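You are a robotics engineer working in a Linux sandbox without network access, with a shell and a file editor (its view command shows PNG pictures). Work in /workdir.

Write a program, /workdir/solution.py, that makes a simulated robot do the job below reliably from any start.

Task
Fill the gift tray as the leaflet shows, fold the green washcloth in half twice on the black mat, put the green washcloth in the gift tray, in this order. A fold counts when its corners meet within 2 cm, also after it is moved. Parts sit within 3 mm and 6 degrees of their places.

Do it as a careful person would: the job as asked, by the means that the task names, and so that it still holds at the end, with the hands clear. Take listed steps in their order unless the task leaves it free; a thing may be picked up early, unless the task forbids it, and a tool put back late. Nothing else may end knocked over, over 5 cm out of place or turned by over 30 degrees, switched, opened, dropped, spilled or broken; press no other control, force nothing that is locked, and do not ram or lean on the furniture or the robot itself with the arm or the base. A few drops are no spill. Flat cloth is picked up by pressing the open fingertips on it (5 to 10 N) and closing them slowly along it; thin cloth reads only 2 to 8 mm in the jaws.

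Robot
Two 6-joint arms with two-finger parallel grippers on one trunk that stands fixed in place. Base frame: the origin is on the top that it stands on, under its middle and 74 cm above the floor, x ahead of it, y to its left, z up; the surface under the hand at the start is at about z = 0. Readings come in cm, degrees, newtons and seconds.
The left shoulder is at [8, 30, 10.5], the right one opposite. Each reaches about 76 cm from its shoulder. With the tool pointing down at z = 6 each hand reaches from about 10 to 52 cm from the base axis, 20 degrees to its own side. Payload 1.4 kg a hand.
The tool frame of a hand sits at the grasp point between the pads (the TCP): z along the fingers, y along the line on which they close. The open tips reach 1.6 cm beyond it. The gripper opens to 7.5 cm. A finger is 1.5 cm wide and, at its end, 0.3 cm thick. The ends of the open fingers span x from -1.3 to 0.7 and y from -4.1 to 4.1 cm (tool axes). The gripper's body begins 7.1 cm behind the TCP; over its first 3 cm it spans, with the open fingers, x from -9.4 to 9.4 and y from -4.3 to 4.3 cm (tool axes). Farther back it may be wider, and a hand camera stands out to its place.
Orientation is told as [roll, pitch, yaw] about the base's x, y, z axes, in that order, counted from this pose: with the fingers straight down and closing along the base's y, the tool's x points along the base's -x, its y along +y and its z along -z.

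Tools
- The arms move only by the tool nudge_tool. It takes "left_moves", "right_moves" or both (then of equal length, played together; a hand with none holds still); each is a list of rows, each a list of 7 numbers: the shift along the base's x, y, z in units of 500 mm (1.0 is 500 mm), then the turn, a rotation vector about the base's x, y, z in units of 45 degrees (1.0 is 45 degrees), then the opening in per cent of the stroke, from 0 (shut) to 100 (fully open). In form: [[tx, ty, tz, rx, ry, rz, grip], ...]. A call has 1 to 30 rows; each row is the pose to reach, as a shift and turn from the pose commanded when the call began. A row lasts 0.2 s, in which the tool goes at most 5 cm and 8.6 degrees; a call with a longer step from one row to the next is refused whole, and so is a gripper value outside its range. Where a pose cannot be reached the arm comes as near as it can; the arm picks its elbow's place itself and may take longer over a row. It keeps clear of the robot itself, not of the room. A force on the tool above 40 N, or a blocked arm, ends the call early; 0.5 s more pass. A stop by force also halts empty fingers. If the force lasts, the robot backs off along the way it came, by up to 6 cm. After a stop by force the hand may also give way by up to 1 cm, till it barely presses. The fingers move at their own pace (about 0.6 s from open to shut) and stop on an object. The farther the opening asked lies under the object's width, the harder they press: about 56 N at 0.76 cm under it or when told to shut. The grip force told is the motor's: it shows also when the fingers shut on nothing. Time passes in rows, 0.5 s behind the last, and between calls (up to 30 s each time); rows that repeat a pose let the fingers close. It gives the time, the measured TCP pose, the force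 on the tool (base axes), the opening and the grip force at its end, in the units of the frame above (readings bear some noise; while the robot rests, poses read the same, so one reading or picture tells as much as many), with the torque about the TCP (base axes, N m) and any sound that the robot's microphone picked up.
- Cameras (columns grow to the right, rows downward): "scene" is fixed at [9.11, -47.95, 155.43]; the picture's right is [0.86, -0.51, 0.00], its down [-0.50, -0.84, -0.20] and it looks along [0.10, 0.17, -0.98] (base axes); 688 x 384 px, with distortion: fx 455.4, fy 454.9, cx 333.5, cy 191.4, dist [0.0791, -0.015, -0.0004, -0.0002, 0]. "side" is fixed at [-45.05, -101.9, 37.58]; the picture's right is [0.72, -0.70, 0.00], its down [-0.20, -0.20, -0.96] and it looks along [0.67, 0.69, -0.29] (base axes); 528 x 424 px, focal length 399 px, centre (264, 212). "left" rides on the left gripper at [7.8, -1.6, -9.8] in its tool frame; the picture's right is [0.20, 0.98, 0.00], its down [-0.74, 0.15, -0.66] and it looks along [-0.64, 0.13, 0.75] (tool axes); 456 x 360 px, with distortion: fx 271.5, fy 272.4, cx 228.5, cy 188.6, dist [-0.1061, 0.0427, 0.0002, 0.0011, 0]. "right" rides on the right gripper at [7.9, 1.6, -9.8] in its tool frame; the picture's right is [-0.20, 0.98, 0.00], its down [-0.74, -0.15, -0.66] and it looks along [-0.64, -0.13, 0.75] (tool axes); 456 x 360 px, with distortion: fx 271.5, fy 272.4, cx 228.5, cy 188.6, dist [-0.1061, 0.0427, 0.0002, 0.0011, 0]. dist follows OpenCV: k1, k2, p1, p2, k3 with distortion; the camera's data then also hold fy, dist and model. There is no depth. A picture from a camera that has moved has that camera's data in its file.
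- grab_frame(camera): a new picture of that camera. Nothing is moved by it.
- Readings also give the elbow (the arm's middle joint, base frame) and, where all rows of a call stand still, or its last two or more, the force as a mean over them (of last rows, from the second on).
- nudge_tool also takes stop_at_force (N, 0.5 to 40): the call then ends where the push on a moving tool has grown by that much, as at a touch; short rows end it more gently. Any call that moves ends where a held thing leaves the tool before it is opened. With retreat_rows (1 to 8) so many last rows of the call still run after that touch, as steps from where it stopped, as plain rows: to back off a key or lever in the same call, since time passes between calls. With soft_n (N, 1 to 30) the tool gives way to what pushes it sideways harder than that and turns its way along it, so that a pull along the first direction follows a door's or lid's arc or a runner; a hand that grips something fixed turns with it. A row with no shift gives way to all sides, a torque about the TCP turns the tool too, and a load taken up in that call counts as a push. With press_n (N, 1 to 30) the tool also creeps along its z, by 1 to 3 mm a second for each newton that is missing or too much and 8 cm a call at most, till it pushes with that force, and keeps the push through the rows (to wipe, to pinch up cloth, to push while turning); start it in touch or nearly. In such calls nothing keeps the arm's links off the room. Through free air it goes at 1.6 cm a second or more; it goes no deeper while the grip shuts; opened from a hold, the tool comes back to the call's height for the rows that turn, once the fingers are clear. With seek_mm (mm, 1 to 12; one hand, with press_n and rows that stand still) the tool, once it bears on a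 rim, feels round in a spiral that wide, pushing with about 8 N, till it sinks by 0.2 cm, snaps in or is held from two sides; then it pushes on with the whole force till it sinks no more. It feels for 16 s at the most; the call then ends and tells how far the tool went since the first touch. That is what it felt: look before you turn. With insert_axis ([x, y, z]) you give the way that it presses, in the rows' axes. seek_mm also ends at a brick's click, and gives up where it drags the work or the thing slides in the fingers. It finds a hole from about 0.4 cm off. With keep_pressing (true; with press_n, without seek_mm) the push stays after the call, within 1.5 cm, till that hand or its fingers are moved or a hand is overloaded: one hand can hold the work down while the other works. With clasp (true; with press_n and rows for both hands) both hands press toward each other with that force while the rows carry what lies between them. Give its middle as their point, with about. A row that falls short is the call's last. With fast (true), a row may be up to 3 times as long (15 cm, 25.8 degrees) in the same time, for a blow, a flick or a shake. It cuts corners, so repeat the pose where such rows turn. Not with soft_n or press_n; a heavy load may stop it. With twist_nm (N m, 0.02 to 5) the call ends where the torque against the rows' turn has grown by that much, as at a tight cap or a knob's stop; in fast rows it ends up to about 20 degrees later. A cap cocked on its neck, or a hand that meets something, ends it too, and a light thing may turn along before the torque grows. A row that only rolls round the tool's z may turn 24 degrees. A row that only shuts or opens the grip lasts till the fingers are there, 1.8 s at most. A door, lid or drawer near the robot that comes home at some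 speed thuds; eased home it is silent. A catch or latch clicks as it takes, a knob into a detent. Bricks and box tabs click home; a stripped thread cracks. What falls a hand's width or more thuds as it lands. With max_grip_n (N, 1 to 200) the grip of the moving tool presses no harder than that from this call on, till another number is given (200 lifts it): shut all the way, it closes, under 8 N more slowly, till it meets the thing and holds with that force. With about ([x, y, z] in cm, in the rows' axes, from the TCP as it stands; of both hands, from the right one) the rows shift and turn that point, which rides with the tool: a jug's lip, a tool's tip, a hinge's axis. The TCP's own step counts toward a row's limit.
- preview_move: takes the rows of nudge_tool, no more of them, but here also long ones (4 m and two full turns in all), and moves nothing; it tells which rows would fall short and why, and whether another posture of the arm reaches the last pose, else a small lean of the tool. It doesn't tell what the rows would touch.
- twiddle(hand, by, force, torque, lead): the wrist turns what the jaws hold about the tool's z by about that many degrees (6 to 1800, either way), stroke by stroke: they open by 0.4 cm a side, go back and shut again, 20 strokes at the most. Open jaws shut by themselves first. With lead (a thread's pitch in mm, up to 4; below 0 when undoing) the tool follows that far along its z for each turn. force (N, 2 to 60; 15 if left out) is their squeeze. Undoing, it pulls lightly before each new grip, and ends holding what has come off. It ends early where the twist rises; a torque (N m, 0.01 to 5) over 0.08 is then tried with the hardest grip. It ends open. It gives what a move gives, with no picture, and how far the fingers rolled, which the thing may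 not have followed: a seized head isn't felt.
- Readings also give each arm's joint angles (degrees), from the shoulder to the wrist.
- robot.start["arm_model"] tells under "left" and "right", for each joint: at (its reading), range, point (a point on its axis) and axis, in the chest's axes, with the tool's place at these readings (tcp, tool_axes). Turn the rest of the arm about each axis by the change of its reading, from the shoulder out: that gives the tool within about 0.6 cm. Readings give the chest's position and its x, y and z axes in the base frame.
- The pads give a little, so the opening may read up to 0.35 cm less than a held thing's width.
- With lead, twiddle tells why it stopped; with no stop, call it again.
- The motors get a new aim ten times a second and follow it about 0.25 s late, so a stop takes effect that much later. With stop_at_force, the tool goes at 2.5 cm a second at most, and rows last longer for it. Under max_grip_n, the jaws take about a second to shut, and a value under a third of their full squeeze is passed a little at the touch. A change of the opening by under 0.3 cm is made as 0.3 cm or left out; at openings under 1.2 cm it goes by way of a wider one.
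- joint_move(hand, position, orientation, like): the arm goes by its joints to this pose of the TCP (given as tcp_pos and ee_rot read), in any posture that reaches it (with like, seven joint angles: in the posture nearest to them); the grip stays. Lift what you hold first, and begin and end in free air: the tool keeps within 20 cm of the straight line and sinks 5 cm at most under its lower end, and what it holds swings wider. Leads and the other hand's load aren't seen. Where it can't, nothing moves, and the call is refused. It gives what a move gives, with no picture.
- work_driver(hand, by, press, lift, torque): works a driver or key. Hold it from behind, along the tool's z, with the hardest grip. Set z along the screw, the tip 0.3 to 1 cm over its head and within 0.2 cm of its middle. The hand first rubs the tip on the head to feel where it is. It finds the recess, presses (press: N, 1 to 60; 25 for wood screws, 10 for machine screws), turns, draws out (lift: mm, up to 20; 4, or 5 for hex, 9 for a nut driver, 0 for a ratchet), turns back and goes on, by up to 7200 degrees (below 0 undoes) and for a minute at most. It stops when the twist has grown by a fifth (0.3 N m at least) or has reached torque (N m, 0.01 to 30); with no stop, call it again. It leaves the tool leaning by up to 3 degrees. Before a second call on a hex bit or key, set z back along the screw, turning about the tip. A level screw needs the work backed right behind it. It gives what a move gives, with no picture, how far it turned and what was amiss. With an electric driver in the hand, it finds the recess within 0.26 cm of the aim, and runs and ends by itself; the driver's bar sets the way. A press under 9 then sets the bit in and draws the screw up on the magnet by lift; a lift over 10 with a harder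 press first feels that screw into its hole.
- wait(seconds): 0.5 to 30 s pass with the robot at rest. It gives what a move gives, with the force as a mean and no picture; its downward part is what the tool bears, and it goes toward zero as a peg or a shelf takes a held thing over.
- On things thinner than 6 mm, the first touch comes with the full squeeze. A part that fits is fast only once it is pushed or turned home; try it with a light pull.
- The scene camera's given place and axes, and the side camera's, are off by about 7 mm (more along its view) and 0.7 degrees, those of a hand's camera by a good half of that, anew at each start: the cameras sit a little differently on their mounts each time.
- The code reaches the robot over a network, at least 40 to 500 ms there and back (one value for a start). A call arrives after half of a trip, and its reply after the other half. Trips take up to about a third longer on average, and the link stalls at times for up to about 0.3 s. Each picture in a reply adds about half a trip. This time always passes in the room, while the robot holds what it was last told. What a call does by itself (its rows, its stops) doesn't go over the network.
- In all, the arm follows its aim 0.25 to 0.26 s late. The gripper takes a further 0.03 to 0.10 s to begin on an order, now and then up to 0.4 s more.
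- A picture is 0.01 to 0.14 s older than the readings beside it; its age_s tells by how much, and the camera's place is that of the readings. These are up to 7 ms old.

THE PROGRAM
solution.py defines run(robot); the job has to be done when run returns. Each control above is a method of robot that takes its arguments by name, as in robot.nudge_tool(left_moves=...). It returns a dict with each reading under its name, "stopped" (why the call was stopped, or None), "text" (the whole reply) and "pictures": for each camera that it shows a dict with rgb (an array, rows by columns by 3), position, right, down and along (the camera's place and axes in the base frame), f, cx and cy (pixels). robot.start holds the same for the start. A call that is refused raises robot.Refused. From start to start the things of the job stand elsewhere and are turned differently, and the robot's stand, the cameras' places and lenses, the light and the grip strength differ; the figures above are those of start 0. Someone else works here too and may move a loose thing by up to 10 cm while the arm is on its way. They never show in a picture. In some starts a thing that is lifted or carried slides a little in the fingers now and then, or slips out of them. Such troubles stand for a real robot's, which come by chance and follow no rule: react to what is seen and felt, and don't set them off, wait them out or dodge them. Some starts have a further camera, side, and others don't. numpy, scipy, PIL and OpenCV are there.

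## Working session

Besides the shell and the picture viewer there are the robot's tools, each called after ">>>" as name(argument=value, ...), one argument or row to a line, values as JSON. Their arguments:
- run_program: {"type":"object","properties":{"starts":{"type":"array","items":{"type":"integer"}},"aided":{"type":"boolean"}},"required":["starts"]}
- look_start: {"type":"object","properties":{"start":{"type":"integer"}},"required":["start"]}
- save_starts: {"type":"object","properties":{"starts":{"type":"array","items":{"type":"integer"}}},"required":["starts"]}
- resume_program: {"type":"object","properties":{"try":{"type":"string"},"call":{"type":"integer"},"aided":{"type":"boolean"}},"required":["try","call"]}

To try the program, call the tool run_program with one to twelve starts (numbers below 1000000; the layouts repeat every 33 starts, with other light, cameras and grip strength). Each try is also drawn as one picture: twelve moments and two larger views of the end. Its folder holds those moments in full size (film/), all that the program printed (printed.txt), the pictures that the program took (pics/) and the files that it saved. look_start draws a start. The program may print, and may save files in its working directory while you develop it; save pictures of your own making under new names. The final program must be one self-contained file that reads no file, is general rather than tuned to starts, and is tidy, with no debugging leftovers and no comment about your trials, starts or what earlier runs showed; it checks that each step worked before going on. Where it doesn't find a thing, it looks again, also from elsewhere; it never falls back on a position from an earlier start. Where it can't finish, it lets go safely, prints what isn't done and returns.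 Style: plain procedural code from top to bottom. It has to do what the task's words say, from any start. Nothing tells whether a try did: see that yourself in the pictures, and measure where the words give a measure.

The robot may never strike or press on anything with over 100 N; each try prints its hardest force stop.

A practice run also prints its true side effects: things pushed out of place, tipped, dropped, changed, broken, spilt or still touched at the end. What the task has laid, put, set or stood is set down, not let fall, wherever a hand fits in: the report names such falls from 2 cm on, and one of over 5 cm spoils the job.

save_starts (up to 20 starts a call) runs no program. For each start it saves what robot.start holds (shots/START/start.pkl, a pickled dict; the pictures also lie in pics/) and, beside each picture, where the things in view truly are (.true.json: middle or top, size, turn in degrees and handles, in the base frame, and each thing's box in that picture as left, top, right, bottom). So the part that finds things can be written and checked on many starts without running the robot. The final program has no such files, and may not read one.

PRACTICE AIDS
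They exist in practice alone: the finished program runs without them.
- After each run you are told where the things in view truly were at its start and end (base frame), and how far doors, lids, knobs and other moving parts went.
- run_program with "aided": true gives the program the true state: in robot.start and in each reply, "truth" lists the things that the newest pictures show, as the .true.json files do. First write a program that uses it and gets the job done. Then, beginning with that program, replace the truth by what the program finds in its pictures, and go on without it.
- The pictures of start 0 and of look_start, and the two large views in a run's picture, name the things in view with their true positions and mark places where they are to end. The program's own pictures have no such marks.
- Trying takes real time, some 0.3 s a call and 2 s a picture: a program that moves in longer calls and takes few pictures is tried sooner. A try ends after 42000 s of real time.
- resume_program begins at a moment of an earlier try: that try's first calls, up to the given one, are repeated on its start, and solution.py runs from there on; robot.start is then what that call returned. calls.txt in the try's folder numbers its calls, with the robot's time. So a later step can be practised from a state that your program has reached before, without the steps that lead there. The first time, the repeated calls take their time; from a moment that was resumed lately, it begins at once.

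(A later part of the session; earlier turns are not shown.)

```bash
cd /workdir && cat src/a_core.py src/b_fit.py
```

```text
"""Fill the gift tray, fold the washcloth twice and lay it in the tray.

Lengths are in cm. A pose is a 4 x 4 matrix in the base frame. The arms' readings are
a few degrees off, so every hand picture of the tray or the mat refines a model of that
error, and all poses below are true poses unless they are called 'read'.
"""
from itertools import combinations, permutations, product
from types import SimpleNamespace

import cv2
import numpy as np
from scipy.spatial.transform import Rotation

# The robot.
SIDE = {'left': 1, 'right': -1}
UP = np.array([0.0, 0.0, 1.0])
DOWN = [0, 0, -1]
POINTING_DOWN = np.diag([-1.0, 1.0, -1.0])
SHOULDER_RADIUS, UPPER_ARM, FOREARM, WRIST_LINK = 2.0, 26.4, 25.23, 7.46
WRIST_CENTRE = np.array([-4.4, 0.0, -16.5])
JOINT_LOW = np.radians([-140, -80, 14, -84, -80, -113])
JOINT_HIGH = np.radians([140, 110, 152, 84, 80, 113])
ELBOW_OFFSET = np.radians(13.75)
OPEN = 7.5
TIP = 1.4
REACH = 68
TABLE_BACK = -9
MAST_RADIUS = 4.8
FOOT_SIZE = np.array([7.5, 20.5, 4.0])

# The things of the job.
TRAY_SIZE = np.array([24.4, 28.4, 2.8])
TRAY_WALL = 0.6
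STRIP_EDGE = -6.4
BAY_CENTRE = np.array([0.0, 3.6, 0.6])
BAY_SIZE = np.array([23.2, 20.0, 30.0])
RECESSES = np.array([[x, -10.3, 2.65] for x in (9.0, 3.0, -3.0, -9.0)])
RECESS_RADIUS = 2.59
MAT_SIZE = np.array([31.0, 32.0, 0.3])
LEAFLET_SIZE, PROP_SIZE = np.array([32.0, 42.0, 1.0]), np.array([32.0, 27.0, 16.0])
LEAFLET_SLOPE = np.radians(57)
DRAWING_CENTRE, DRAWING_SCALE = np.array([6.55, -10.1, 0.0]), 0.443
CLOTH_SIZE = np.array([28.3, 28.3, 0.6])
CORNER_SIGNS = np.array([[-1, 1, 0], [-1, -1, 0], [1, -1, 0], [1, 1, 0]])
CANDLES = ('blue', 'purple', 'cream', 'pink')
SIZES = {'glass': (2.5, 3.5), **{colour: (2.07, 5.95) for colour in CANDLES}}
WICK, ROUNDING = 0.8, 0.05
GRIP_HEIGHT = {'glass': 3.2, **{colour: 5.2 for colour in CANDLES}}
SEAT_HEIGHT = {'glass': 1.6, **{colour: 2.15 for colour in CANDLES}}
PILE_HEIGHT = {1: 0.6, 2: 1.0, 4: 2.0}
PILE_SIDES = {layers: CLOTH_SIZE[0] / np.array(parts)
              for layers, parts in ((1, [1, 1, 1, 1]), (2, [1, 2, 1, 2]), (4, [2, 2, 2, 2]))}

# How cloth of one, two and four layers is pinched at an edge.
#   depth, margin: how far in the inner finger stands, and how far out the outer one
#   pile, tilt: how much higher the inner finger stands, and the greatest tilt for that
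#   lead: by what share of the stroke the hand runs ahead, since the soft arm lags
#   lean, force, gap: the hand's lean, its push, and the least gap of a good pinch
PINCHES = {
    1: SimpleNamespace(depth=3.2, margin=1.1, pile=0.3, tilt=5, lead=0.12, lean=18, force=7, gap=0.29),
    2: SimpleNamespace(depth=3.6, margin=1.4, pile=0.5, tilt=10, lead=0.0, lean=3, force=7, gap=0.55),
    4: SimpleNamespace(depth=5.2, margin=1.3, pile=1.25, tilt=22, lead=0.05, lean=5, force=4, gap=0.62)}
PINCH_ATTEMPTS = 5
TWIST = 5

# Hue and its spread (degrees), least and greatest saturation, least brightness.
COLOURS = {'glass': (15, 17, 0.2, 2, 0.12), 'wood': (31, 6, 0.32, 2, 0.12),
           'cloth': (135, 45, 0.13, 2, 0.12), 'blue': (212, 14, 0.3, 2, 0.2),
           'purple': (265, 20, 0.25, 2, 0.2), 'pink': (339, 18, 0.2, 2, 0.25),
           'cream': (48, 18, 0.075, 0.3, 0.33)}

# The hand's lean as it takes a fallen part, and as it lets that part rock onto its foot.
RIGHTING_LEANS = 45, -33

# How far from its middle an end of a fallen part is judged, and how uneven a foot looks at most.
PLAIN_FOOT = {'glass': (2.0, 0.52), **{colour: (0.9, 0.12) for colour in CANDLES}, 'cream': (0.9, 0.055)}

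# A grasp that costs more than this has too little room for comfort.
TIGHT = 100

# A part whose place is known better than this is sure; any other is worth a closer look.
SURE = 1.2

# What the pictures refine: name -> how far off it may be at first (cm and radians).
ARM_DOUBT = [1.0, 0.5, 0.5] + list(np.radians([0.4, 1.0, 0.6, 0.8, 0.6, 2.7, 2.2, 2.7]))
MOUNT_DOUBT = [0.4, 0.4, 0.4] + list(np.radians([0.6] * 3))
FIXED_DOUBT = [0.8, 0.8, 0.8] + list(np.radians([0.8] * 3))
PLACE_DOUBT = [2.5, 2.5, np.radians(4)]
DOUBT = {'left': ARM_DOUBT, 'right': ARM_DOUBT,
         'left camera': MOUNT_DOUBT, 'right camera': MOUNT_DOUBT,
         'scene camera': FIXED_DOUBT, 'side camera': FIXED_DOUBT,
         'tray': PLACE_DOUBT, 'mat': PLACE_DOUBT}
PLAY = [0.12, 0.12, 0.12] + list(np.radians([0.3] * 3))
SLOT = {name: np.arange(end - len(DOUBT[name]), end)
        for name, end in zip(DOUBT, np.cumsum([len(d) for d in DOUBT.values()]))}

state = SimpleNamespace()


class GiveUp(Exception):
    """A step cannot be finished."""


def changed(thing, **changes):
    return SimpleNamespace(**{**vars(thing), **changes})


# ---------------------------------------------------------------- poses and kinematics

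def unit(vectors):
    return vectors / np.maximum(np.linalg.norm(vectors, axis=-1, keepdims=True), 1e-9)


def make_pose(position, rotation):
    shape = np.broadcast_shapes(np.shape(position)[:-1], np.shape(rotation)[:-2])
    pose = np.zeros(shape + (4, 4))
    pose[..., :3, :3], pose[..., :3, 3], pose[..., 3, 3] = rotation, position, 1.0
    return pose


def small_pose(six):
    return make_pose(six[:3], cv2.Rodrigues(np.array(six[3:], float))[0])


def flat_pose(place):
    return small_pose([place[0], place[1], 0.0, 0.0, 0.0, place[2]])


def tool_pose(position, yaw=0.0, lean=0.0):
    """The hand faces along yaw, camera behind; lean tips the fingers forward (degrees)."""
    angles = np.stack(np.broadcast_arrays(yaw, np.negative(lean)), -1)
    turn = Rotation.from_euler('ZY', angles, degrees=True).as_matrix()
    return make_pose(position, turn @ POINTING_DOWN)


def shifted(pose, shift):
    return make_pose(pose[..., :3, 3] + shift, pose[..., :3, :3])


def apply(pose, points):
    return np.asarray(points) @ np.swapaxes(pose[..., :3, :3], -1, -2) + (
        pose[:3, 3] if pose.ndim == 2 else pose[..., None, :3, 3])


def yaw_of(direction):
    return np.degrees(np.arctan2(direction[..., 1], direction[..., 0]))


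def turn_between(first, second):
    """Rotation vector in degrees that takes the first pose to the second."""
    turn = second[..., :3, :3] @ np.swapaxes(first[..., :3, :3], -1, -2)
    return Rotation.from_matrix(turn).as_rotvec(degrees=True)


def arm_plane(swing):
    """The outward and the sideways direction of an arm that is swung by this angle."""
    zero = np.zeros_like(swing)
    return (np.stack([np.cos(swing), np.sin(swing), zero], -1),
            np.stack([-np.sin(swing), np.cos(swing), zero], -1))


def tilted(outward, angle):
    return outward * np.sin(angle)[..., None] + UP * np.cos(angle)[..., None]


def joints_of(hand, pose):
    """Swing, shoulder, elbow, wrist pitch, wrist yaw and roll; the elbow is 0 out of reach."""
    tool_x, tool_z = pose[..., :3, 0], pose[..., :3, 2]
    wrist = pose[..., :3, 3] + pose[..., :3, :3] @ WRIST_CENTRE - state.base[hand]
    swing = np.arctan2(wrist[..., 1], wrist[..., 0])
    outward, sideways = arm_plane(swing)
    pitch = np.arctan2((tool_z * outward).sum(-1), tool_z[..., 2]) % (2 * np.pi)
    out = (wrist * outward).sum(-1) - SHOULDER_RADIUS - WRIST_LINK * np.sin(pitch)
    high = wrist[..., 2] - WRIST_LINK * np.cos(pitch)
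    cosine = (out ** 2 + high ** 2 - UPPER_ARM ** 2 - FOREARM ** 2) / (2 * UPPER_ARM * FOREARM)
    elbow = np.arccos(np.clip(cosine, -1, 1))
    shoulder = np.arctan2(out, high) - np.arctan2(FOREARM * np.sin(elbow),
                                                  UPPER_ARM + FOREARM * np.cos(elbow))
    unrolled = tilted(outward, pitch + np.pi / 2)
    roll = np.arctan2((tool_x * np.cross(tool_z, unrolled)).sum(-1), (tool_x * unrolled).sum(-1))
    return np.stack([swing, shoulder, elbow, pitch - shoulder - elbow - ELBOW_OFFSET,
                     np.arcsin(np.clip((tool_z * sideways).sum(-1), -1, 1)), roll], -1)


def arm_points(hand, joints):
    """Shoulder, elbow, wrist pitch axis and wrist centre."""
    outward = arm_plane(joints[..., 0])[0]
    forearm = joints[..., 1] + joints[..., 2]
    shoulder = state.base[hand] + SHOULDER_RADIUS * outward
    elbow = shoulder + UPPER_ARM * tilted(outward, joints[..., 1])
    wrist = elbow + FOREARM * tilted(outward, forearm)
    return shoulder, elbow, wrist, wrist + WRIST_LINK * tilted(
        outward, forearm + joints[..., 3] + ELBOW_OFFSET)


def pose_from(hand, joints):
    outward, sideways = arm_plane(joints[..., 0])
    pitch = joints[..., 1:4].sum(-1) + ELBOW_OFFSET
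    yaw, roll = joints[..., 4:5], joints[..., 5:6]
    tool_z = tilted(outward, pitch) * np.cos(yaw) + sideways * np.sin(yaw)
    unrolled = tilted(outward, pitch + np.pi / 2)
    tool_x = unrolled * np.cos(roll) + np.cross(tool_z, unrolled) * np.sin(roll)
    rotation = np.stack([tool_x, np.cross(tool_z, tool_x), tool_z], -1)
    return make_pose(arm_points(hand, joints)[3] - rotation @ WRIST_CENTRE, rotation)


def stand_error(hand, error):
    """The first five of an arm's errors shift and tilt its stand; the rest offset its joints."""
    foot = make_pose(state.base[hand] * [1, 1, 0], np.eye(3))
    return foot @ small_pose(np.r_[error[:5], 0.0]) @ np.linalg.inv(foot)


def true_from_read(hand, read, error):
    return stand_error(hand, error) @ pose_from(hand, joints_of(hand, read) + error[5:])


def read_joints(hand, pose):
    error = known(hand)
    return joints_of(hand, np.linalg.inv(stand_error(hand, error)) @ pose) - error[5:]


def reachable(hand, pose):
    joints = read_joints(hand, pose)
    return ((joints > JOINT_LOW) & (joints < JOINT_HIGH)).all(-1)


def known(name):
    return state.estimate[SLOT[name]]


def read_pose(hand):
    angles = state.reading[hand + '_ee_rot']
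    turn = Rotation.from_euler('xyz', angles, degrees=True).as_matrix()
    return make_pose(state.reading[hand + '_tcp_pos'], turn @ POINTING_DOWN)


def hand_pose(hand):
    return true_from_read(hand, read_pose(hand), known(hand))


def finger_gap(hand):
    return state.reading[hand + '_finger_gap']


# ---------------------------------------------------------------- pictures

def given_pose(picture):
    return make_pose(picture['position'],
                     np.column_stack([picture['right'], picture['down'], picture['along']]))


def make_view(camera, picture):
    """A picture with its lens, its best known pose, and which pixels the hand hides."""
    rgb = np.asarray(picture['rgb'], np.float32)[..., :3]
    lens = np.array([[picture['f'], 0, picture['cx']],
                     [0, picture.get('fy', picture['f']), picture['cy']], [0, 0, 1.0]])
    view = SimpleNamespace(camera=camera, rgb=rgb * white_balance(camera, rgb), lens=lens,
                           dist=np.array(picture.get('dist', np.zeros(5)), float),
                           given=given_pose(picture), hidden=np.zeros(rgb.shape[:2], np.uint8))
    view.hsv = cv2.cvtColor(cv2.GaussianBlur(view.rgb, (0, 0), 0.7) / 255, cv2.COLOR_RGB2HSV)
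    if camera in SIDE:
        view.read = view.given @ np.linalg.inv(state.mount[camera])
        view.gap = finger_gap(camera)
        for hull in hand_hulls(view.gap):
            cover(view.hidden, view, apply(np.linalg.inv(camera_in_tool(camera)), hull), 5)
    view.pose = camera_pose(view, state.estimate, np.zeros(6))
    return view


def look(camera):
    return make_view(camera, state.robot.grab_frame(camera=camera)['pictures'][camera])


def white_balance(camera, rgb):
    """Channel gains that make the table grey, from all of this camera's pictures so far."""
    pixels = cv2.blur(rgb, (5, 5))[::6, ::6].reshape(-1, 3)
    high, low = pixels.max(1), pixels.min(1)
    grey = pixels[(low > 0.72 * high) & (low > 90) & (high < 245)]
    state.greys[camera] = np.vstack([state.greys.get(camera, np.ones((1, 3))), grey])[-20000:]
    greys = state.greys[camera]
    return np.median(greys.mean(1, keepdims=True) / greys, 0).astype(np.float32)


def camera_in_tool(hand, estimate=None):
    estimate = state.estimate if estimate is None else estimate
    return state.mount[hand] @ small_pose(estimate[SLOT[hand + ' camera']])


def camera_pose(view, estimate, play):
    if view.camera not in SIDE:
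        return view.given @ small_pose(estimate[SLOT[view.camera + ' camera']] + 0.1 * play)
    tool = true_from_read(view.camera, view.read, estimate[SLOT[view.camera]])
    return tool @ small_pose(play) @ camera_in_tool(view.camera, estimate)


def tool_in(view):
    """Where the hand truly was when its camera took this picture."""
    return view.pose @ np.linalg.inv(camera_in_tool(view.camera))


def project(view, points):
    """Pixels of points given in the camera's frame; far off the picture if out of view."""
    flat = np.clip(points[..., :2] / np.maximum(points[..., 2:], 0.05), -30, 30)
    x, y = flat[..., 0], flat[..., 1]
    k1, k2, p1, p2, k3 = view.dist
    r2 = np.minimum(x * x + y * y, 2.0)
    gain = 1 + r2 * (k1 + r2 * (k2 + r2 * k3))
    bent = np.stack([x * gain + 2 * p1 * x * y + p2 * (r2 + 2 * x * x),
                     y * gain + 2 * p2 * x * y + p1 * (r2 + 2 * y * y)], -1)
    return bent * view.lens[[0, 1], [0, 1]] + view.lens[:2, 2]


def pixels_of(view, points):
    return project(view, (np.asarray(points) - view.pose[:3, 3]) @ view.pose[:3, :3])


def rays_of(view, pixels):
    flat = cv2.undistortPoints(np.array(pixels, float).reshape(-1, 1, 2), view.lens, view.dist)
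    return unit(np.column_stack([flat[:, 0], np.ones(len(flat))]) @ view.pose[:3, :3].T)


def sample(image, pixels, outside=0.0):
    where = pixels.reshape(len(pixels), -1, 2).astype(np.float32)
    values = cv2.remap(image, where, None, cv2.INTER_LINEAR, borderValue=(outside,) * 4)
    return values.reshape(pixels.shape[:-1] + image.shape[2:])


def in_sight(view, pixels):
    return sample(view.hidden.astype(np.float32), pixels, 1.0) < 0.01


def cover(mask, view, points, margin):
    """Marks the outline of a convex body, given in the camera's frame."""
    between = (points[:, None] + points) / 2
    outline = cv2.convexHull(project(view, between.reshape(-1, 3)).round().astype(np.int32))
    cv2.fillConvexPoly(mask, outline, 1)
    if margin:
        cv2.polylines(mask, [outline], True, 1, 2 * margin)


def hand_hulls(gap):
    """Convex pieces of the fingers and the palm, in the tool's frame."""
    tip = [[0.7, 0, 1.4], [-0.6, 0, 1.4], [0.7, 0.3, 1.4], [0.8, 0.7, -1.4], [0.8, 0, -2.2],
           [-3.3, 0, -2.2]]
    root = [[0.8, 0.7, -1.4], [0.8, 0, -1.4], [-3.3, 0, -2.2], [0.9, 2.2, -4.9], [0.9, 2.0, -6.8],
            [0.9, 0, -6.8], [-6, 0, -4.6], [-9.4, 0, -5.6], [-9.4, 2.0, -6.8]]
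    palm = [[x, y, z] for x in (-9, 0.3) for y in (-5, 5) for z in (-6.8, -9)]
    return [(np.array(piece) + [0, gap / 2, 0]) * [1, side, 1]
            for piece in (tip, root) for side in (1, -1)] + [np.array(palm)]


# ---------------------------------------------------------------- fitting edges
# An outline is an array with a row for each edge point: its place, the edge's direction,
# the direction across it, and the mix of red, green and blue that grows along the latter.

BRIGHTER = np.array([0.3, 0.5, 0.2])
LESS_BROWN = np.array([-0.5, 0.0, 1.0])


def straight_edge(first, last, across, tint, count):
    points = np.linspace(first, last, 2 * count + 1)[1::2]
    rest = np.array([unit(points[-1] - points[0]), across, tint])
    return np.concatenate([points[:, None], np.tile(rest, (count, 1, 1))], 1)


def round_edge(centre, radius, tint, count):
    outward, sideways = arm_plane(np.linspace(0, 2 * np.pi, count, endpoint=False))
    return np.stack([centre + radius * outward, sideways, outward, np.tile(tint, (count, 1))], 1)


def box_edge(size, eye, tint):
    """The outline of a flat box as seen from the eye."""
    edges = []
    for outward, sideways in zip(*arm_plane(np.arange(4) * np.pi / 2)):
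        middle, half = outward * size / 2, sideways * size * 0.485
        if (eye - middle) @ outward < 0:
            middle = middle + UP * size[2]
        edges.append(straight_edge(middle - half, middle + half, outward, tint, 48))
    return np.concatenate(edges)


def placed(pose, outline):
    moved = outline.copy()
    moved[:, :3] = outline[:, :3] @ pose[:3, :3].T
    moved[:, 0] += pose[:3, 3]
    return moved


def in_picture(view, outline):
    """Pixels of an outline given in the camera's frame, and the directions across it."""
    pixels = project(view, outline[:, 0])
    along = unit(project(view, outline[:, 0] + 0.01 * outline[:, 1]) - pixels)
    across = along[:, ::-1] * [-1, 1]
    outward = project(view, outline[:, 0] + 0.01 * outline[:, 2]) - pixels
    return pixels, across * np.sign((across * outward).sum(1))[:, None]


def find_edges(image, pixels, across, tint, reach):
    """How far across from each pixel the steepest rise lies, and how steep it is."""
    steps = np.arange(-reach - 1, reach + 1.01, 0.5)
    along = across[:, ::-1] * [-1, 1]
    line = pixels[:, None] + steps[:, None] * across[:, None]
    colours = sum(sample(image, line + side * along[:, None]) for side in (-1.5, 0, 1.5)) / 3
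    profile = (colours * tint[:, None]).sum(-1)
    slope = profile[:, 2:] - profile[:, :-2]
    best = np.clip(slope.argmax(1), 1, slope.shape[1] - 2)
    before, peak, after = (slope[np.arange(len(best)), best + k] for k in (-1, 0, 1))
    fine = (before - after) / np.minimum(2 * (before - 2 * peak + after), -1e-9)
    return steps[best + 1] + 0.5 * np.clip(fine, -1, 1), peak


def sweep_edges(view, pixels, across, tint, reach):
    """The shift and roll of the picture that best lays all points on edges, as their offsets."""
    soft = cv2.GaussianBlur(view.rgb, (0, 0), 1 + reach / 20)
    free = (1 - view.hidden)[..., None]
    slope_x, slope_y = np.gradient(soft, axis=1) * free, np.gradient(soft, axis=0) * free
    steps = np.linspace(-reach, reach, 25)
    shifts = np.stack(np.meshgrid(steps, steps), -1).reshape(-1, 1, 2)
    rolled = (pixels - pixels.mean(0))[:, ::-1] * [-1, 1]
    best_score, best = -np.inf, None
    for roll in np.radians(np.arange(-6, 6.1, 2)):
        moves = shifts + roll * rolled
        slope = (sample(slope_x, pixels + moves) * across[:, :1]
                 + sample(slope_y, pixels + moves) * across[:, 1:])
        score = np.clip((slope * tint).sum(-1), -2, 2).sum(1)
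        if score.max() > best_score:
            best_score, best = score.max(), moves[score.argmax()]
    return (best * across).sum(1)


def fit_outline(view, outline_for, guess, doubt, reaches, sweep=0, image=None, start=None):
    """Finds the values that lay outline_for(values), in the camera's frame, on the edges.

    Returns the values, their covariance, and how many of the points in sight fit.
    """
    image = cv2.GaussianBlur(view.rgb if image is None else image, (0, 0), 0.7)
    values, prior = guess if start is None else start, np.linalg.inv(doubt)
    for stage, reach in enumerate(([reaches[0]] if sweep else []) + list(reaches)):
        outline = outline_for(values)
        pixels, across = in_picture(view, outline)
        seen = in_sight(view, pixels)
        if seen.sum() < 8:
            return SimpleNamespace(values=guess, doubt=doubt, count=0, share=0.0)
        pixels, across, tint = pixels[seen], across[seen], outline[seen, 3]
        if sweep and stage == 0:
            offsets, trust = sweep_edges(view, pixels, across, tint, sweep), 1.0
        else:
            offsets, slope = find_edges(image, pixels, across, tint, reach)
            trust = np.clip((slope - 1) / 5, 0, 1) * in_sight(view, pixels + offsets[:, None] * across)
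        effect = np.column_stack([
            ((project(view, outline_for(values + step)[seen, 0]) - pixels) * across).sum(1) / 1e-5
            for step in 1e-5 * np.eye(len(values))])
        change, width = np.zeros(len(values)), reach / 3
        for _ in range(5):
            weight = trust / (1 + ((offsets - effect @ change) / width) ** 2) / (2 * width) ** 2
            normal = effect.T @ (effect * weight[:, None]) + prior
            change = np.linalg.solve(normal, effect.T @ (weight * offsets) - prior @ (values - guess))
        values = values + change
    fits = (abs(offsets - effect @ change) < 1.0) & (trust > 0.2)
    return SimpleNamespace(values=values, doubt=np.linalg.inv(normal), count=fits.sum(),
                           share=fits.mean())


# ---------------------------------------------------------------- calibration

def absorb(slots, fit):
    """Takes a fit of these slots of the estimate over, and what follows for the others."""
    count = len(slots)
    gain = state.doubt[:, slots] @ np.linalg.inv(state.doubt[np.ix_(slots, slots)])
    state.estimate = state.estimate + gain @ (fit.values[:count] - state.estimate[slots])
    doubt = state.doubt - gain @ (state.doubt[np.ix_(slots, slots)] - fit.doubt[:count, :count]) @ gain.T
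    state.doubt = (doubt + doubt.T) / 2


def finger_outline(gap):
    """Those edges of the fingers that the hand's camera sees against the background."""
    pieces = [([0.678, 0.299, 1.18], [0.775, 0.661, -1.32], [0, 1, 0], 10),
              ([0.784, 0.768, -1.67], [0.836, 1.9, -4.52], [0, 1, 0], 12),
              ([-0.75, 0, 1.17], [-3.1, 0, -2.03], [0, -1, 0], 12),
              ([0.45, 0, 1.38], [-0.35, 0, 1.41], [0, -1, 0], 4),
              ([0.67, 0.11, 1.38], [0.67, 0.16, 1.38], [0, 0, 1], 2)]
    edges = []
    for side in (1, -1):
        for first, last, across, count in pieces:
            first, last = ((np.array(end) + [0, gap / 2, 0]) * [1, side, 1] for end in (first, last))
            edges.append(straight_edge(first, last, np.array(across) * [1, side, 1], BRIGHTER, count))
    return np.concatenate(edges)


def register_fingers(view):
    """Finds from the open fingers' outline how the camera sits on the hand."""
    hand, outline = view.camera, finger_outline(view.gap)
    slots = SLOT[hand + ' camera']
    bare = changed(view, hidden=np.zeros_like(view.hidden))
    fit = fit_outline(
        bare, lambda mount: placed(np.linalg.inv(state.mount[hand] @ small_pose(mount)), outline),
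        state.estimate[slots], state.doubt[np.ix_(slots, slots)], (25, 16, 10, 6, 3, 2, 2),
        image=np.repeat(view.rgb.max(2, keepdims=True), 3, 2))
    if fit.share > 0.7:
        absorb(slots, fit)
    return fit.share > 0.7


def tray_outline(eye):
    half = TRAY_SIZE[0] / 2 - TRAY_WALL
    edges = [box_edge(TRAY_SIZE, eye, LESS_BROWN)]
    if eye[1] < STRIP_EDGE:
        edges.append(straight_edge([-half, STRIP_EDGE, TRAY_SIZE[2]], [half, STRIP_EDGE, TRAY_SIZE[2]],
                                   [0, -1, 0], BRIGHTER, 40))
    for centre, glass in zip(RECESSES, state.seated):
        if glass is None:
            rim = round_edge(centre, RECESS_RADIUS, BRIGHTER, 40)
            to_eye = eye - rim[:, 0]
            edges.append(rim[(to_eye * rim[:, 2]).sum(1) < 0.9 * to_eye[:, 2]])
    return np.concatenate(edges)


def register(view):
    """Refines the view's pose and the whole estimate by the tray's and the mat's edges."""
    names = [view.camera + ' camera', 'tray', 'mat'] + [view.camera] * (view.camera in SIDE)
    slots = np.concatenate([SLOT[name] for name in names])
    eye = {name: apply(np.linalg.inv(flat_pose(known(name))), view.pose[:3, 3]) for name in ('tray', 'mat')}
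    outlines = {'tray': tray_outline(eye['tray']), 'mat': box_edge(MAT_SIZE, eye['mat'], BRIGHTER)}

    def outline_for(values):
        estimate = state.estimate.copy()
        estimate[slots] = values[:-6]
        into_camera = np.linalg.inv(camera_pose(view, estimate, values[-6:]))
        return np.concatenate([placed(into_camera @ flat_pose(estimate[SLOT[name]]), outline)
                               for name, outline in outlines.items()])

    doubt = np.diag(np.r_[np.zeros(len(slots)), np.square(PLAY)])
    doubt[:-6, :-6] = state.doubt[np.ix_(slots, slots)]
    guess, bare = np.r_[state.estimate[slots], np.zeros(6)], without(view, state.parts)
    sweep, known_before = 45 if view.camera in SIDE else 8, view.camera in state.registered
    draws = np.random.default_rng(0).multivariate_normal(guess, doubt, 1 if known_before else 8)
    fit = None
    for start, reach in [(guess, 0)] * known_before + [(start, sweep) for start in [guess, *draws]]:
        tried = fit_outline(bare, outline_for, guess, doubt, (12, 9, 6, 4, 2.5, 2, 2), reach, start=start)
        if fit is None or tried.count >= 40 and tried.count * tried.share > 1.1 * fit.count * fit.share:
            fit, enough = tried, 40 if reach else 20
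        if fit.share > 0.82 or fit.count <= 40 * fit.share:
            break
    view.fit = fit
    if fit.count < enough or fit.share < 0.62:
        return False
    absorb(slots, fit)
    state.registered.add(view.camera)
    view.pose = camera_pose(view, state.estimate, fit.values[-6:])
    return True


def start_up(robot):
    start = robot.start
    state.robot, state.reading = robot, start
    state.base = {hand: np.r_[start['arm_model'][hand]['point'][0][:2], 0.0] + start['chest position']
                  for hand in SIDE}
    state.mount = {hand: np.linalg.inv(read_pose(hand)) @ given_pose(start['pictures'][hand])
                   for hand in SIDE}
    state.home = {hand: read_pose(hand) for hand in SIDE}
    state.opening = {hand: finger_gap(hand) for hand in SIDE}
    state.doubt = np.diag(np.square(np.concatenate(list(DOUBT.values()))))
    state.estimate = np.zeros(len(state.doubt))
    state.greys, state.registered = {}, set()
    state.parts, state.leaflet = [], None
    state.seated = [None] * len(RECESSES)
```

```bash
cd /workdir && cat src/c_motion.py src/d_find.py
```

```text
# ---------------------------------------------------------------- keeping clear

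def hand_balls(hand, opening):
    """The hand as balls (x, y, z, radius) in the tool's frame."""
    balls = []
    for z, back, thick in ((1.6, -0.6, 0.3), (0.4, -1.5, 0.5), (-0.8, -2.4, 0.7), (-2, -3.3, 1.0),
                           (-3.4, -5.2, 1.5), (-4.8, -9.4, 2.1), (-7, -9.4, 2.2)):
        for x in np.linspace(back, 0.8, int(2.5 - back / 1.5)):
            balls += [[x, side * (opening / 2 + y), z, 0] for side in (1, -1) for y in (0, thick)]
    balls += [[x, y, -7.6, 1.3] for x in (-8, -4.4, -1) for y in (-4, 0, 4)]
    balls += [[-4.4, 0, z, 3.3] for z in (-10, -13, -16.5)]
    camera = state.mount[hand][:3, 3]
    balls += [[*point, 0.7] for point in np.linspace([-1, 0, -11], camera, 4, endpoint=False)]
    return np.array(balls + [[*camera, 1.9]])


def to_post(points, foot, radius, height, axis=UP):
    along = (points - foot) @ axis
    out = np.linalg.norm(points - foot - along[..., None] * axis, axis=-1) - radius
    above = abs(along - height / 2) - height / 2
    return np.hypot(np.maximum(out, 0), np.maximum(above, 0)) + np.minimum(np.maximum(out, above), 0)


def to_box(points, pose, size):
    beyond = abs((points - pose[:3, 3]) @ pose[:3, :3]) - np.asarray(size) / 2
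    return np.linalg.norm(np.maximum(beyond, 0), axis=-1) + np.minimum(beyond.max(-1), 0)


def to_rod(points, first, last, radius):
    along = (last - first)[..., None, :]
    offset = points - first[..., None, :]
    share = np.clip((offset * along).sum(-1) / (along ** 2).sum(-1), 0, 1)
    return np.linalg.norm(offset - share[..., None] * along, axis=-1) - radius


def clearance(hand, poses, opening, skip=(), load=None):
    """The least distance from the arm, and from what it holds, to the things around."""
    joints = joints_of(hand, poses)
    shoulder, elbow, wrist, centre = arm_points(hand, joints)
    balls = hand_balls(hand, opening)
    if load is not None:
        balls = np.vstack([balls, load])
    forward = tilted(arm_plane(joints[..., 0])[0], joints[..., 1:4].sum(-1) + ELBOW_OFFSET - np.pi / 2)
    arm = np.stack([centre + 6.5 * forward, wrist, (2 * wrist + elbow) / 3, (wrist + 2 * elbow) / 3], -2)
    own = apply(poses, balls[:, :3])
    points, radii = np.concatenate([own, arm], -2), np.r_[balls[:, 3], [4.2] * 4]
    away = [to_post(points, np.zeros(3), MAST_RADIUS, 150)]
    away += [to_post(points, part.foot, SIZES[part.kind][0],
                     SIZES[part.kind][1] + WICK * (part.kind in CANDLES), part.axis)
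             for part in state.parts if not any(part is other for other in skip)]
    boxes = {name: to_box(points, *box) for name, box in obstacles().items()}
    boxes['tray'] = np.maximum(boxes['tray'], -to_box(points, *bay_box()))
    away += [distances for name, distances in boxes.items() if name not in skip]
    itself = np.minimum(to_rod(own, shoulder, elbow, 4.0), to_post(own, state.base[hand] * [1, 1, 0], 5.0, 13))
    return np.minimum((np.min(away, 0) - radii).min(-1), (itself - balls[:, 3]).min(-1))


def bay_box():
    """The free room over the floor of the tray's bay."""
    return flat_pose(known('tray')) @ make_pose(BAY_CENTRE, np.eye(3)), BAY_SIZE


def obstacles():
    boxes = {'tray': (shifted(flat_pose(known('tray')), UP * TRAY_SIZE[2] / 2), TRAY_SIZE)}
    for hand, base in state.base.items():
        boxes[hand + ' foot'] = make_pose(base * [1, 1, 0], np.eye(3)), FOOT_SIZE
    if state.leaflet is not None:
        for name, size in (('leaflet', LEAFLET_SIZE), ('prop', PROP_SIZE)):
            boxes[name] = state.leaflet @ make_pose(size * [0.5, 0, -0.5] + 0.5 * UP, np.eye(3)), size
    return boxes


# ---------------------------------------------------------------- moving

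def between(first, last, count):
    """Evenly spaced poses after the first, up to the last."""
    shares = np.arange(1, count + 1)[:, None] / count
    turns = Rotation.from_rotvec(shares * turn_between(first, last), degrees=True).as_matrix()
    return make_pose(first[:3, 3] + shares * (last[:3, 3] - first[:3, 3]), turns @ first[:3, :3])


def eased(hand, poses):
    """The poses, tipped outward or inward by as little as brings them within reach."""
    poses = np.array(poses)
    leans = np.radians(sorted(np.arange(-30, 70), key=abs))
    for k in np.flatnonzero(~reachable(hand, poses)):
        sideways = arm_plane(joints_of(hand, poses[k])[0])[1]
        turns = Rotation.from_rotvec(-leans[:, None] * sideways).as_matrix()
        options = make_pose(poses[k, :3, 3], turns @ poses[k, :3, :3])
        poses[k] = options[reachable(hand, options).argmax()]
    return poses


def follow(paths, step=3.5):
    """Moves the hands together through their lists of poses; returns why it stopped, if so."""
    reads = {hand: np.concatenate([[read_pose(hand)], pose_from(hand, read_joints(hand, np.array(path)))])
             for hand, path in paths.items()}
    sizes = np.max([np.maximum(np.linalg.norm(np.diff(read[:, :3, 3], axis=0), axis=1) / step,
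                               np.linalg.norm(turn_between(read[:-1], read[1:]), axis=1) / 7.5)
                    for read in reads.values()], 0)
    counts = np.maximum(np.ceil(sizes), 1).astype(int)
    dense = {hand: np.concatenate([read[:1]] + [between(*leg) for leg in zip(read, read[1:], counts)])
             for hand, read in reads.items()}
    for first in range(0, counts.sum(), 30):
        rows = {hand: rows_for(poses[first], poses[first + 1:first + 31], state.opening[hand])
                for hand, poses in dense.items()}
        if nudge(rows):
            break
    return state.reading['stopped']


def rows_for(origin, poses, openings):
    grips = np.clip(np.broadcast_to(openings, len(poses)) / OPEN * 100, 0, 100)
    return np.column_stack([(poses[:, :3, 3] - origin[:3, 3]) / 50, turn_between(origin, poses) / 45, grips])


def nudge(rows, **options):
    moves = {hand + '_moves': np.round(table, 5).tolist() for hand, table in rows.items()}
    state.reading = state.robot.nudge_tool(**moves, **options)
    return state.reading['stopped']


def grip(hands, openings, **options):
    """Works the fingers through these openings while the hands stand still."""
    state.opening.update({hand: openings[-1] for hand in hands})
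    still = np.tile(np.eye(4), (len(openings), 1, 1))
    return nudge({hand: rows_for(np.eye(4), still, np.array(openings)) for hand in hands}, **options)


def press_down(hands, force, rows, **options):
    """Lets the hands sink till they bear with this force, for the time of so many rows."""
    still = np.tile(np.eye(4), (rows, 1, 1))
    return nudge({hand: rows_for(np.eye(4), still, state.opening[hand]) for hand in hands},
                 press_n=force, insert_axis=DOWN, **options)


def settle(goals, within):
    """Makes up for the joints' sag and friction till the hands are this near to their goals."""
    for _ in range(3):
        off = {hand: [goal] for hand, goal in goals.items()
               if np.linalg.norm(hand_pose(hand)[:3, 3] - goal[:3, 3]) > within
               or np.linalg.norm(turn_between(hand_pose(hand), goal)) > 1}
        if not off:
            break
        follow(off)


def aim(view, pose):
    """The goal that brings the hand to a pose that was measured in its latest picture."""
    return hand_pose(view.camera) @ np.linalg.inv(tool_in(view)) @ pose


def swing_path(hand, first, last, height):
    """Up to this height, round the arm's base with the arm drawn in, and down to the last pose."""
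    raised = eased(hand, [shifted(pose, UP * max(height - pose[2, 3], 0)) for pose in (first, last)])
    joints = joints_of(hand, raised)
    offsets = raised[:, :3, 3] - state.base[hand]
    polar = np.column_stack([np.hypot(offsets[:, 0], offsets[:, 1]),
                             np.arctan2(offsets[:, 1], offsets[:, 0]), raised[:, 2, 3]])
    radius, angle, level = np.linspace(*polar, 61).T
    radius = radius.min() + (radius - radius.min()) ** 3 / max(np.ptp(radius), 0.01) ** 2
    places = (state.base[hand] + radius[:, None] * arm_plane(angle)[0]) * [1, 1, 0] + level[:, None] * UP
    across = make_pose(places, pose_from(hand, np.linspace(*joints, 61))[:, :3, :3])
    legs = [np.concatenate([[first], between(first, raised[0], 15)]), across,
            np.concatenate([raised[1:], between(raised[1], last, 15)])]
    return [eased(hand, leg) for leg in legs]


def thinned(leg):
    """As few of a fine path's poses as make rows of a brisk length."""
    lengths = np.maximum(np.linalg.norm(np.diff(leg[:, :3, 3], axis=0), axis=1) / 3.0,
                         np.linalg.norm(turn_between(leg[:-1], leg[1:]), axis=1) / 6.3)
    gone = np.r_[0, np.cumsum(lengths)]
    marks = np.linspace(0, gone[-1], int(np.ceil(gone[-1] - 0.02)) + 1)[1:]
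    return list(leg[abs(gone - marks[:, None]).argmin(1)])


def plan_travel(hand, goal, lowest, load):
    """A way to the goal at the lowest height that keeps clear of everything."""
    here, opening = hand_pose(hand), state.opening[hand]
    ends = clearance(hand, np.array([here, goal]), opening, load=load)
    needs = min(ends[0] - 0.3, 1.0), min(ends.min() + 1.0, 1.8), min(ends[1] - 0.3, 1.0)
    best_room, best = -np.inf, None
    for height in np.arange(max(min(here[2, 3], goal[2, 3], 25), lowest), 26, 1.5):
        legs = swing_path(hand, here, goal, height)
        room = min(clearance(hand, leg, opening, load=load).min() - need for leg, need in zip(legs, needs))
        if room > best_room + 0.05:
            best_room, best = room, legs
        if room >= 0:
            break
    up, across, down = (thinned(leg) for leg in best)
    return up + up[-1:] + across + (across[-1:] if down else []) + down + [goal]


def travel(goals, opening=None, load=None):
    """Takes one or both hands through free air to their goals, or till the load slips out."""
    if opening is not None:
        state.opening.update({hand: opening for hand in goals})
    for lowest in (0, 18):
        paths = {hand: plan_travel(hand, goal, lowest, load) for hand, goal in goals.items()}
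        length = max(len(path) for path in paths.values())
        stopped = follow({hand: path + path[-1:] * (length - len(path)) for hand, path in paths.items()})
        if not stopped or load is not None and 'held' in stopped:
            return
    raise GiveUp("something is in the arm's way")


def heading(hand, point):
    """Yaw in degrees of the way from the arm's base to the point."""
    return yaw_of(point - state.base[hand])


# ---------------------------------------------------------------- finding things

def paint(view, name):
    """How much each pixel has the colour of this thing, from 0 to 1."""
    middle, spread, palest, deepest, darkest = COLOURS[name]
    hue, saturation, value = np.moveaxis(view.hsv, -1, 0)
    margins = [(spread - abs((hue - middle + 180) % 360 - 180)) / 4, 2.5 * (saturation / palest - 1),
               (deepest - saturation) / 0.06, (value - darkest) / 0.06]
    return np.clip(np.min(margins, 0) + 0.5, 0, 1).astype(np.float32)


def table_grid(step):
    return np.stack(np.meshgrid(np.arange(TABLE_BACK, 80, step), np.arange(-100, 90, step), 0.0,
                                indexing='ij'), -1)[:, :, 0]


def find_patch(views, name, size):
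    """Where a rectangle of this colour and size most likely lies: x, y and turn."""
    grid = table_grid(0.5)
    seen = np.max([sample(paint(view, name) * (1 - view.hidden), pixels_of(view, grid + UP * size[2]))
                   for view in views], 0)
    offsets = np.stack(np.meshgrid(*[np.arange(-25, 25.1, 0.5)] * 2, 0.0, indexing='ij'), -1)[:, :, 0]
    best_score, best = 0.0, None
    for turn in np.radians(np.arange(-20, 21, 4)):
        beyond = (abs(apply(flat_pose([0, 0, -turn]), offsets)) - np.asarray(size) / 2)[..., :2].max(-1)
        inside, around = beyond < 0, (beyond > 0) & (beyond < 3)
        score = cv2.filter2D(seen, -1, inside / inside.sum() - 0.5 * around / around.sum(),
                             borderType=cv2.BORDER_CONSTANT) - 0.1 * abs(turn)
        if score.max() > best_score:
            best_score, best = score.max(), np.r_[grid.reshape(-1, 3)[score.argmax(), :2], turn]
    return best if best_score > 0.3 else None


def box_corners(pose, size):
    signs = np.array([[x, y, z] for x in (-1, 1) for y in (-1, 1) for z in (-1, 1)])
    return apply(pose, signs * np.asarray(size) / 2)


def covered_by(view, points, margin=0):
    mask = np.zeros_like(view.hidden)
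    seen = apply(np.linalg.inv(view.pose), points)
    if (seen[:, 2] > 1).any():
        cover(mask, view, np.maximum(seen, [-np.inf, -np.inf, 1]), margin)
    return mask


def silhouette(kind, foot, axis, eye, count, sunk=0.0, whole_rim=False):
    """Points round a part's outline as seen from the eye, with the outline's direction and
    the direction out of it. Feet may be given for many places at once."""
    radius, height = SIZES[kind]
    along = ((eye - foot) @ axis)[..., None]
    radial = eye - foot - along * axis
    towards = unit(radial + 1e-6)
    sideways = np.cross(axis, towards)
    graze = np.arccos(np.minimum(radius / np.linalg.norm(radial, axis=-1, keepdims=True), 0.999))
    shares = np.linspace(-1, 1, 2 * count + 1)[1::2]
    pieces, wall = [], (height - sunk) * (0.35 if kind == 'glass' and abs(axis[2]) > 0.1 else 1.0)
    for level, end, facing in ((sunk, -1, along < 0), (height, 1, along > height)):
        angles = np.where(facing, np.pi + shares * (np.pi - graze), shares * graze)
        pieces.append((angles, np.full(count, level), np.full(count, end)))
    if whole_rim:
        pieces.append((shares * graze, np.full(count, height), np.full(count, 1e-3)))
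    for side in (1, -1):
        pieces.append((side * graze + 0 * shares[::2], sunk + wall * (shares[::2] + 1) / 2, 0 * shares[::2]))
    angles, levels, ends = (np.concatenate(column, -1)[..., None] for column in zip(*pieces))
    outward = np.cos(angles) * towards[..., None, :] + np.sin(angles) * sideways[..., None, :]
    radii = radius - ROUNDING * (kind == 'glass') * (ends > 0)
    return (foot[..., None, :] + radii * outward + levels * axis,
            np.where(ends == 0, axis, np.cross(axis, outward)), outward + ends * axis)


def part_hull(part, spare=0.0):
    radius, height = SIZES[part.kind]
    first = unit(np.cross(part.axis, [0.3, 0.9, 0.1]))
    angles = np.linspace(0, 2 * np.pi, 12, endpoint=False)[:, None]
    ring = (radius * 1.02 + spare) * (np.cos(angles) * first + np.sin(angles) * np.cross(part.axis, first))
    return np.vstack([part.foot + ring + level * part.axis for level in (-spare, height + spare)])


def without(view, parts):
    """The view with these parts counted as hiding what lies behind them."""
    masks = [view.hidden] + [covered_by(view, part_hull(part, 0.1), 2) for part in parts]
    return changed(view, hidden=np.max(masks, 0))


def evidence_of(view, kind):
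    """The picture as two layers: this kind's colour, and where that colour says anything."""
    own = paint(view, kind)
    unclear = view.hidden | covered_by(view, box_corners(*obstacles()['tray']), 2) * (paint(view, 'wood') > 0.2)
    if state.leaflet is not None:
        unclear = unclear | covered_by(view, apply(state.leaflet, (CORNER_SIGNS + [1, 0, 0]) * LEAFLET_SIZE / 2))
    others = np.max([paint(view, other) for other in SIZES if other not in (kind, 'cream')], 0)
    clear = (1 - unclear) * (1 - others * (1 - own))
    return np.dstack([own * clear, clear]).astype(np.float32)


def likeness(view, evidence, kind, feet, axis):
    """How well a part at each of these places explains the picture, and how much of it shows."""
    rim = silhouette(kind, feet, axis, view.pose[:3, 3], 8)[0]
    middle = feet[:, None] + axis * SIZES[kind][1] / 2
    core, inner, close, outer = (sample(evidence, pixels_of(view, middle + scale * (rim - middle))).mean(1)
                                 for scale in (0.4, 0.85, 1.2, 1.5))
    inside, outside = (core + 2 * inner) / 3, (close + outer) / 2
    return inside[:, 0] / (inside[:, 1] + 0.1) - outside[:, 0] / (outside[:, 1] + 0.05), inside[:, 1]


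def nearby(foot, reach, count=9):
    steps = np.linspace(-reach, reach, count)
    return foot + np.stack(np.meshgrid(steps, steps, 0.0), -1).reshape(-1, 3)


def blur_of(view, foot):
    """How far off a place on the table may be that is read from this view."""
    offset = view.pose[:3, 3] - foot
    return 0.1 + 0.012 * (offset ** 2).sum(-1) / np.maximum(offset[..., 2] - 3, 1)


def upright(kind, foot, blur):
    return SimpleNamespace(kind=kind, foot=foot, axis=UP, blur=blur, loose=True, fallen=False, share=0.0)


def middle_of(part):
    return part.foot + part.axis * SIZES[part.kind][1] / 2


def apart(first, second):
    return np.linalg.norm((middle_of(first) - middle_of(second))[:2])


def top_toward(part, direction):
    """A fallen part, with that end taken for its top which points this way."""
    if not part.fallen or part.axis @ direction > 0:
        return part
    return changed(part, foot=2 * middle_of(part) - part.foot, axis=-part.axis)


def resting_ways(doubt, fallen=False):
    if fallen:
        return np.diag([doubt, doubt, 0.3, 0, 0, 0.15 * doubt])[[0, 1, 2, 5]]
    return np.diag([doubt, doubt, 0.3, 0.015, 0.015, 0])[:5]


def standing_parts(view, evidence, kind):
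    """The upright parts of this kind on the table; only those with a part's outline are sure."""
    feet = table_grid(1.0).reshape(-1, 3)
    feet = feet[(np.linalg.norm((feet - state.base['right'])[:, :2], axis=1) < REACH)
                & (to_box(feet, *obstacles()['tray']) > 1.5)]
    feet = feet[sample(evidence, pixels_of(view, feet + UP * SIZES[kind][1] / 2)[:, None])[:, 0, 0] > 0.1]
    scores = likeness(view, evidence, kind, feet, UP)[0] if len(feet) else np.zeros(0)
    found = []
    while scores.max(initial=0) > 0.4:
        close = nearby(feet[scores.argmax()], 1.0)
        fine, shown = likeness(view, evidence, kind, close, UP)
        best = fine > fine.max() - 0.02
        foot = close[best].mean(0)
        blur = blur_of(view, foot) * (0.9 / max(min(shown[best].mean(), fine.max(), 0.9), 0.1)) ** 2
        if fine.max() > 0.65 and shown[best].mean() > 0.55 and blur < 2.5:
            part = upright(kind, foot, blur)
            seen = fit_part(view, part, resting_ways(0.3 + blur / 2)) if blur < SURE else None
            found.append(changed(part, share=seen.share) if seen else changed(part, blur=max(blur, SURE)))
        scores[np.linalg.norm(feet - foot, axis=1) < 4.5] = 0
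    return found


def fallen_parts(view, evidence, kind):
    """The parts of this kind that plainly lie on their side, on the table or in the tray's bay."""
    radius, height = SIZES[kind]
    spots = table_grid(1.0).reshape(-1, 3)
    in_bay = to_box(spots, *bay_box()) < -1.5
    middles = spots + UP * (radius + BAY_CENTRE[2] * in_bay[:, None])
    middles = middles[(sample(evidence, pixels_of(view, middles[:, None]))[:, 0, 0] > 0.5)
                      & (in_bay | (to_box(spots, *obstacles()['tray']) > 1.5))
                      & (blur_of(view, spots) < SURE)]
    axes = arm_plane(np.radians(np.arange(0, 180, 15)))[0]
    scores = np.array([likeness(view, evidence, kind, middles - axis * height / 2, axis)[0]
                       for axis in axes if len(middles)])
    found = []
    while scores.max(initial=0) > 0.55:
        way, place = np.unravel_index(scores.argmax(), scores.shape)
        part = upright(kind, middles[place] - axes[way] * height / 2, blur_of(view, middles[place]))
        part = top_toward(changed(part, axis=axes[way], fallen=True), state.base['right'] - middles[place])
        part = fit_part(view, part, resting_ways(0.7, True))
        if part and likeness(view, evidence, kind, part.foot[None], part.axis)[1][0] > 0.75:
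            found.append(part)
        scores[:, np.linalg.norm(middles - middles[place], axis=1) < 4.5] = 0
    return found


def parts_in(view, evidence, kind):
    """The parts of this kind, each standing or lying as its outline fits better."""
    standing = standing_parts(view, evidence, kind)
    fallen = [part for part in fallen_parts(view, evidence, kind)
              if all(apart(part, other) > 3.8 or part.share > other.share + 0.05 for other in standing)]
    return fallen + [part for part in standing if all(apart(part, other) > 3.8 for other in fallen)]


def forget(part):
    state.parts = [other for other in state.parts if other is not part]


def remember(part):
    """Lists the part in place of whatever was thought to be there."""
    state.parts = [other for other in state.parts if apart(other, part) > 3.8 or not other.loose] + [part]


def notice(view):
    """Brings the list of loose parts up to date with this picture."""
    for kind in SIZES:
        evidence = evidence_of(view, kind)
        for part in [part for part in state.parts if part.kind == kind and part.loose]:
            if blur_of(view, part.foot) < 1.5:
                scores, shown = likeness(view, evidence, kind, nearby(part.foot, 2.0), part.axis)
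                if scores.max() < 0.3 and np.median(shown) > 0.7:
                    forget(part)
        for new in parts_in(view, evidence, kind):
            same = [part for part in state.parts if apart(part, new) < 3.8]
            if not same:
                state.parts.append(new)
            elif same[0].kind == kind and same[0].loose and (
                    new.blur < same[0].blur or apart(same[0], new) > 3 * new.blur
                    or new.blur < SURE and new.fallen != same[0].fallen):
                vars(same[0]).update(vars(top_toward(new, same[0].axis) if same[0].fallen else new))


def notice_in_bay(view, kind):
    """Looks for a part on the bay's floor by its outline, as a glass has the wood's colour."""
    feet = on_tray(BAY_CENTRE + nearby(np.zeros(3), 6, 3))
    fits = [fit_part(view, upright(kind, foot, 0.3), resting_ways(2.0)) for foot in feet]
    evidence = evidence_of(view, kind)
    for part in sorted(filter(None, fits), key=lambda part: part.share):
        coloured = kind == 'glass' or likeness(view, evidence, kind, part.foot[None], UP)[0][0] > 0.5
        if coloured and to_box(part.foot, *bay_box()) < -1.5 and abs(part.foot[2] - BAY_CENTRE[2]) < 0.8:
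            remember(part)


def with_true_top(view, part):
    """A fallen part with its ends told apart, if the picture allows that.

    A foot is plain, while a top shows a wick or a glinting inner wall.
    """
    to_eye = unit(view.pose[:3, 3] - middle_of(part))
    part, (reach, plainness) = top_toward(part, to_eye), PLAIN_FOOT[part.kind]
    offsets, levels = np.linspace(-reach, reach, 41), SIZES[part.kind][1] + np.linspace(0.05, 0.4, 8)
    strip = part.foot + offsets[:, None, None] * unit(np.cross(part.axis, to_eye)) + levels[:, None] * part.axis
    pixels = pixels_of(view, strip)
    in_front = [other for other in state.parts if (middle_of(other) - middle_of(part)) @ to_eye > 1.5]
    if part.axis @ to_eye < 0.45 or not in_sight(without(view, in_front), pixels).all():
        return None
    colours = sample(cv2.GaussianBlur(view.rgb, (0, 0), 0.7), pixels).mean(1)
    uneven = np.ptp(colours - np.vander(offsets, 2) @ np.polyfit(offsets, colours, 1), axis=0).max()
    log('uneven', part.kind, '%.3f of %.2f' % (uneven / colours.mean(), plainness), 'facing %.2f' % (part.axis @ to_eye))
    return part if uneven > plainness * colours.mean() else top_toward(part, -part.axis)


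def colourful(view):
    """The picture as brightness, redness and yellowness, with shadows played down."""
    red, green, blue = np.moveaxis(view.rgb, -1, 0)
    grey = cv2.GaussianBlur((red + green + blue) / 3, (0, 0), 1) + 20
    return np.dstack([0.3 * (red + green + blue) / 3, 150 * (red - green) / grey, 150 * (green - blue) / grey])


def fit_part(view, part, ways, sunk=0.0):
    """The part as its outline in this picture shows it, or None if the outline is not there.

    Each of the ways is a shift and a turn about its top by which the part may well be off.
    """
    into_camera = np.linalg.inv(view.pose)
    height = SIZES[part.kind][1]

    def place(values):
        axis = small_pose(values @ ways)[:3, :3] @ part.axis
        return part.foot + height * (part.axis - axis) + values @ ways[:, :3], axis

    def outline_with(tints):
        def outline_for(values):
            rows = silhouette(part.kind, *place(values), view.pose[:3, 3], 30, sunk,
                              part.kind == 'glass' and not part.fallen)
            return placed(into_camera, np.stack([*rows, np.broadcast_to(tints, rows[0].shape)], 1))
        return outline_for

    image = colourful(view)
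    soft = cv2.GaussianBlur(image, (0, 0), 1.2)
    plain, zero = outline_with(BRIGHTER), np.zeros(len(ways))
    draws = np.random.default_rng(0).normal(size=(3000, len(ways)))
    values = zero
    for spread in (1.2, 0.3):
        pixels, across = in_picture(view, plain(values))
        effect = np.stack([project(view, plain(values + step)[:, 0]) - pixels for step in 0.01 * np.eye(len(ways))], -1)
        tried = pixels + np.moveaxis(effect @ draws.T * spread / 0.01, -1, 0)
        steps = sample(soft, tried + 1.5 * across) - sample(soft, tried - 1.5 * across)
        counts = in_sight(view, tried) & ((steps[..., 1] < 0) | (part.kind != 'glass'))
        scores = (np.minimum(np.linalg.norm(steps, axis=-1) / 15, 1) * counts).sum(1)
        options = values + spread * draws
        values = options[(scores - (options ** 2).sum(1)).argmax()]
    pixels, across = in_picture(view, plain(values))
    tints = unit(sample(soft, pixels + 2.5 * across) - sample(soft, pixels - 2.5 * across))
    fit = fit_outline(view, outline_with(tints), zero, np.eye(len(ways)), (2.5, 2, 2),
                      image=image, start=values)
    if fit.count < 30 or fit.share < 0.6:
        return None
    foot, axis = place(fit.values)
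    return changed(part, foot=foot, axis=axis, share=fit.share)
```

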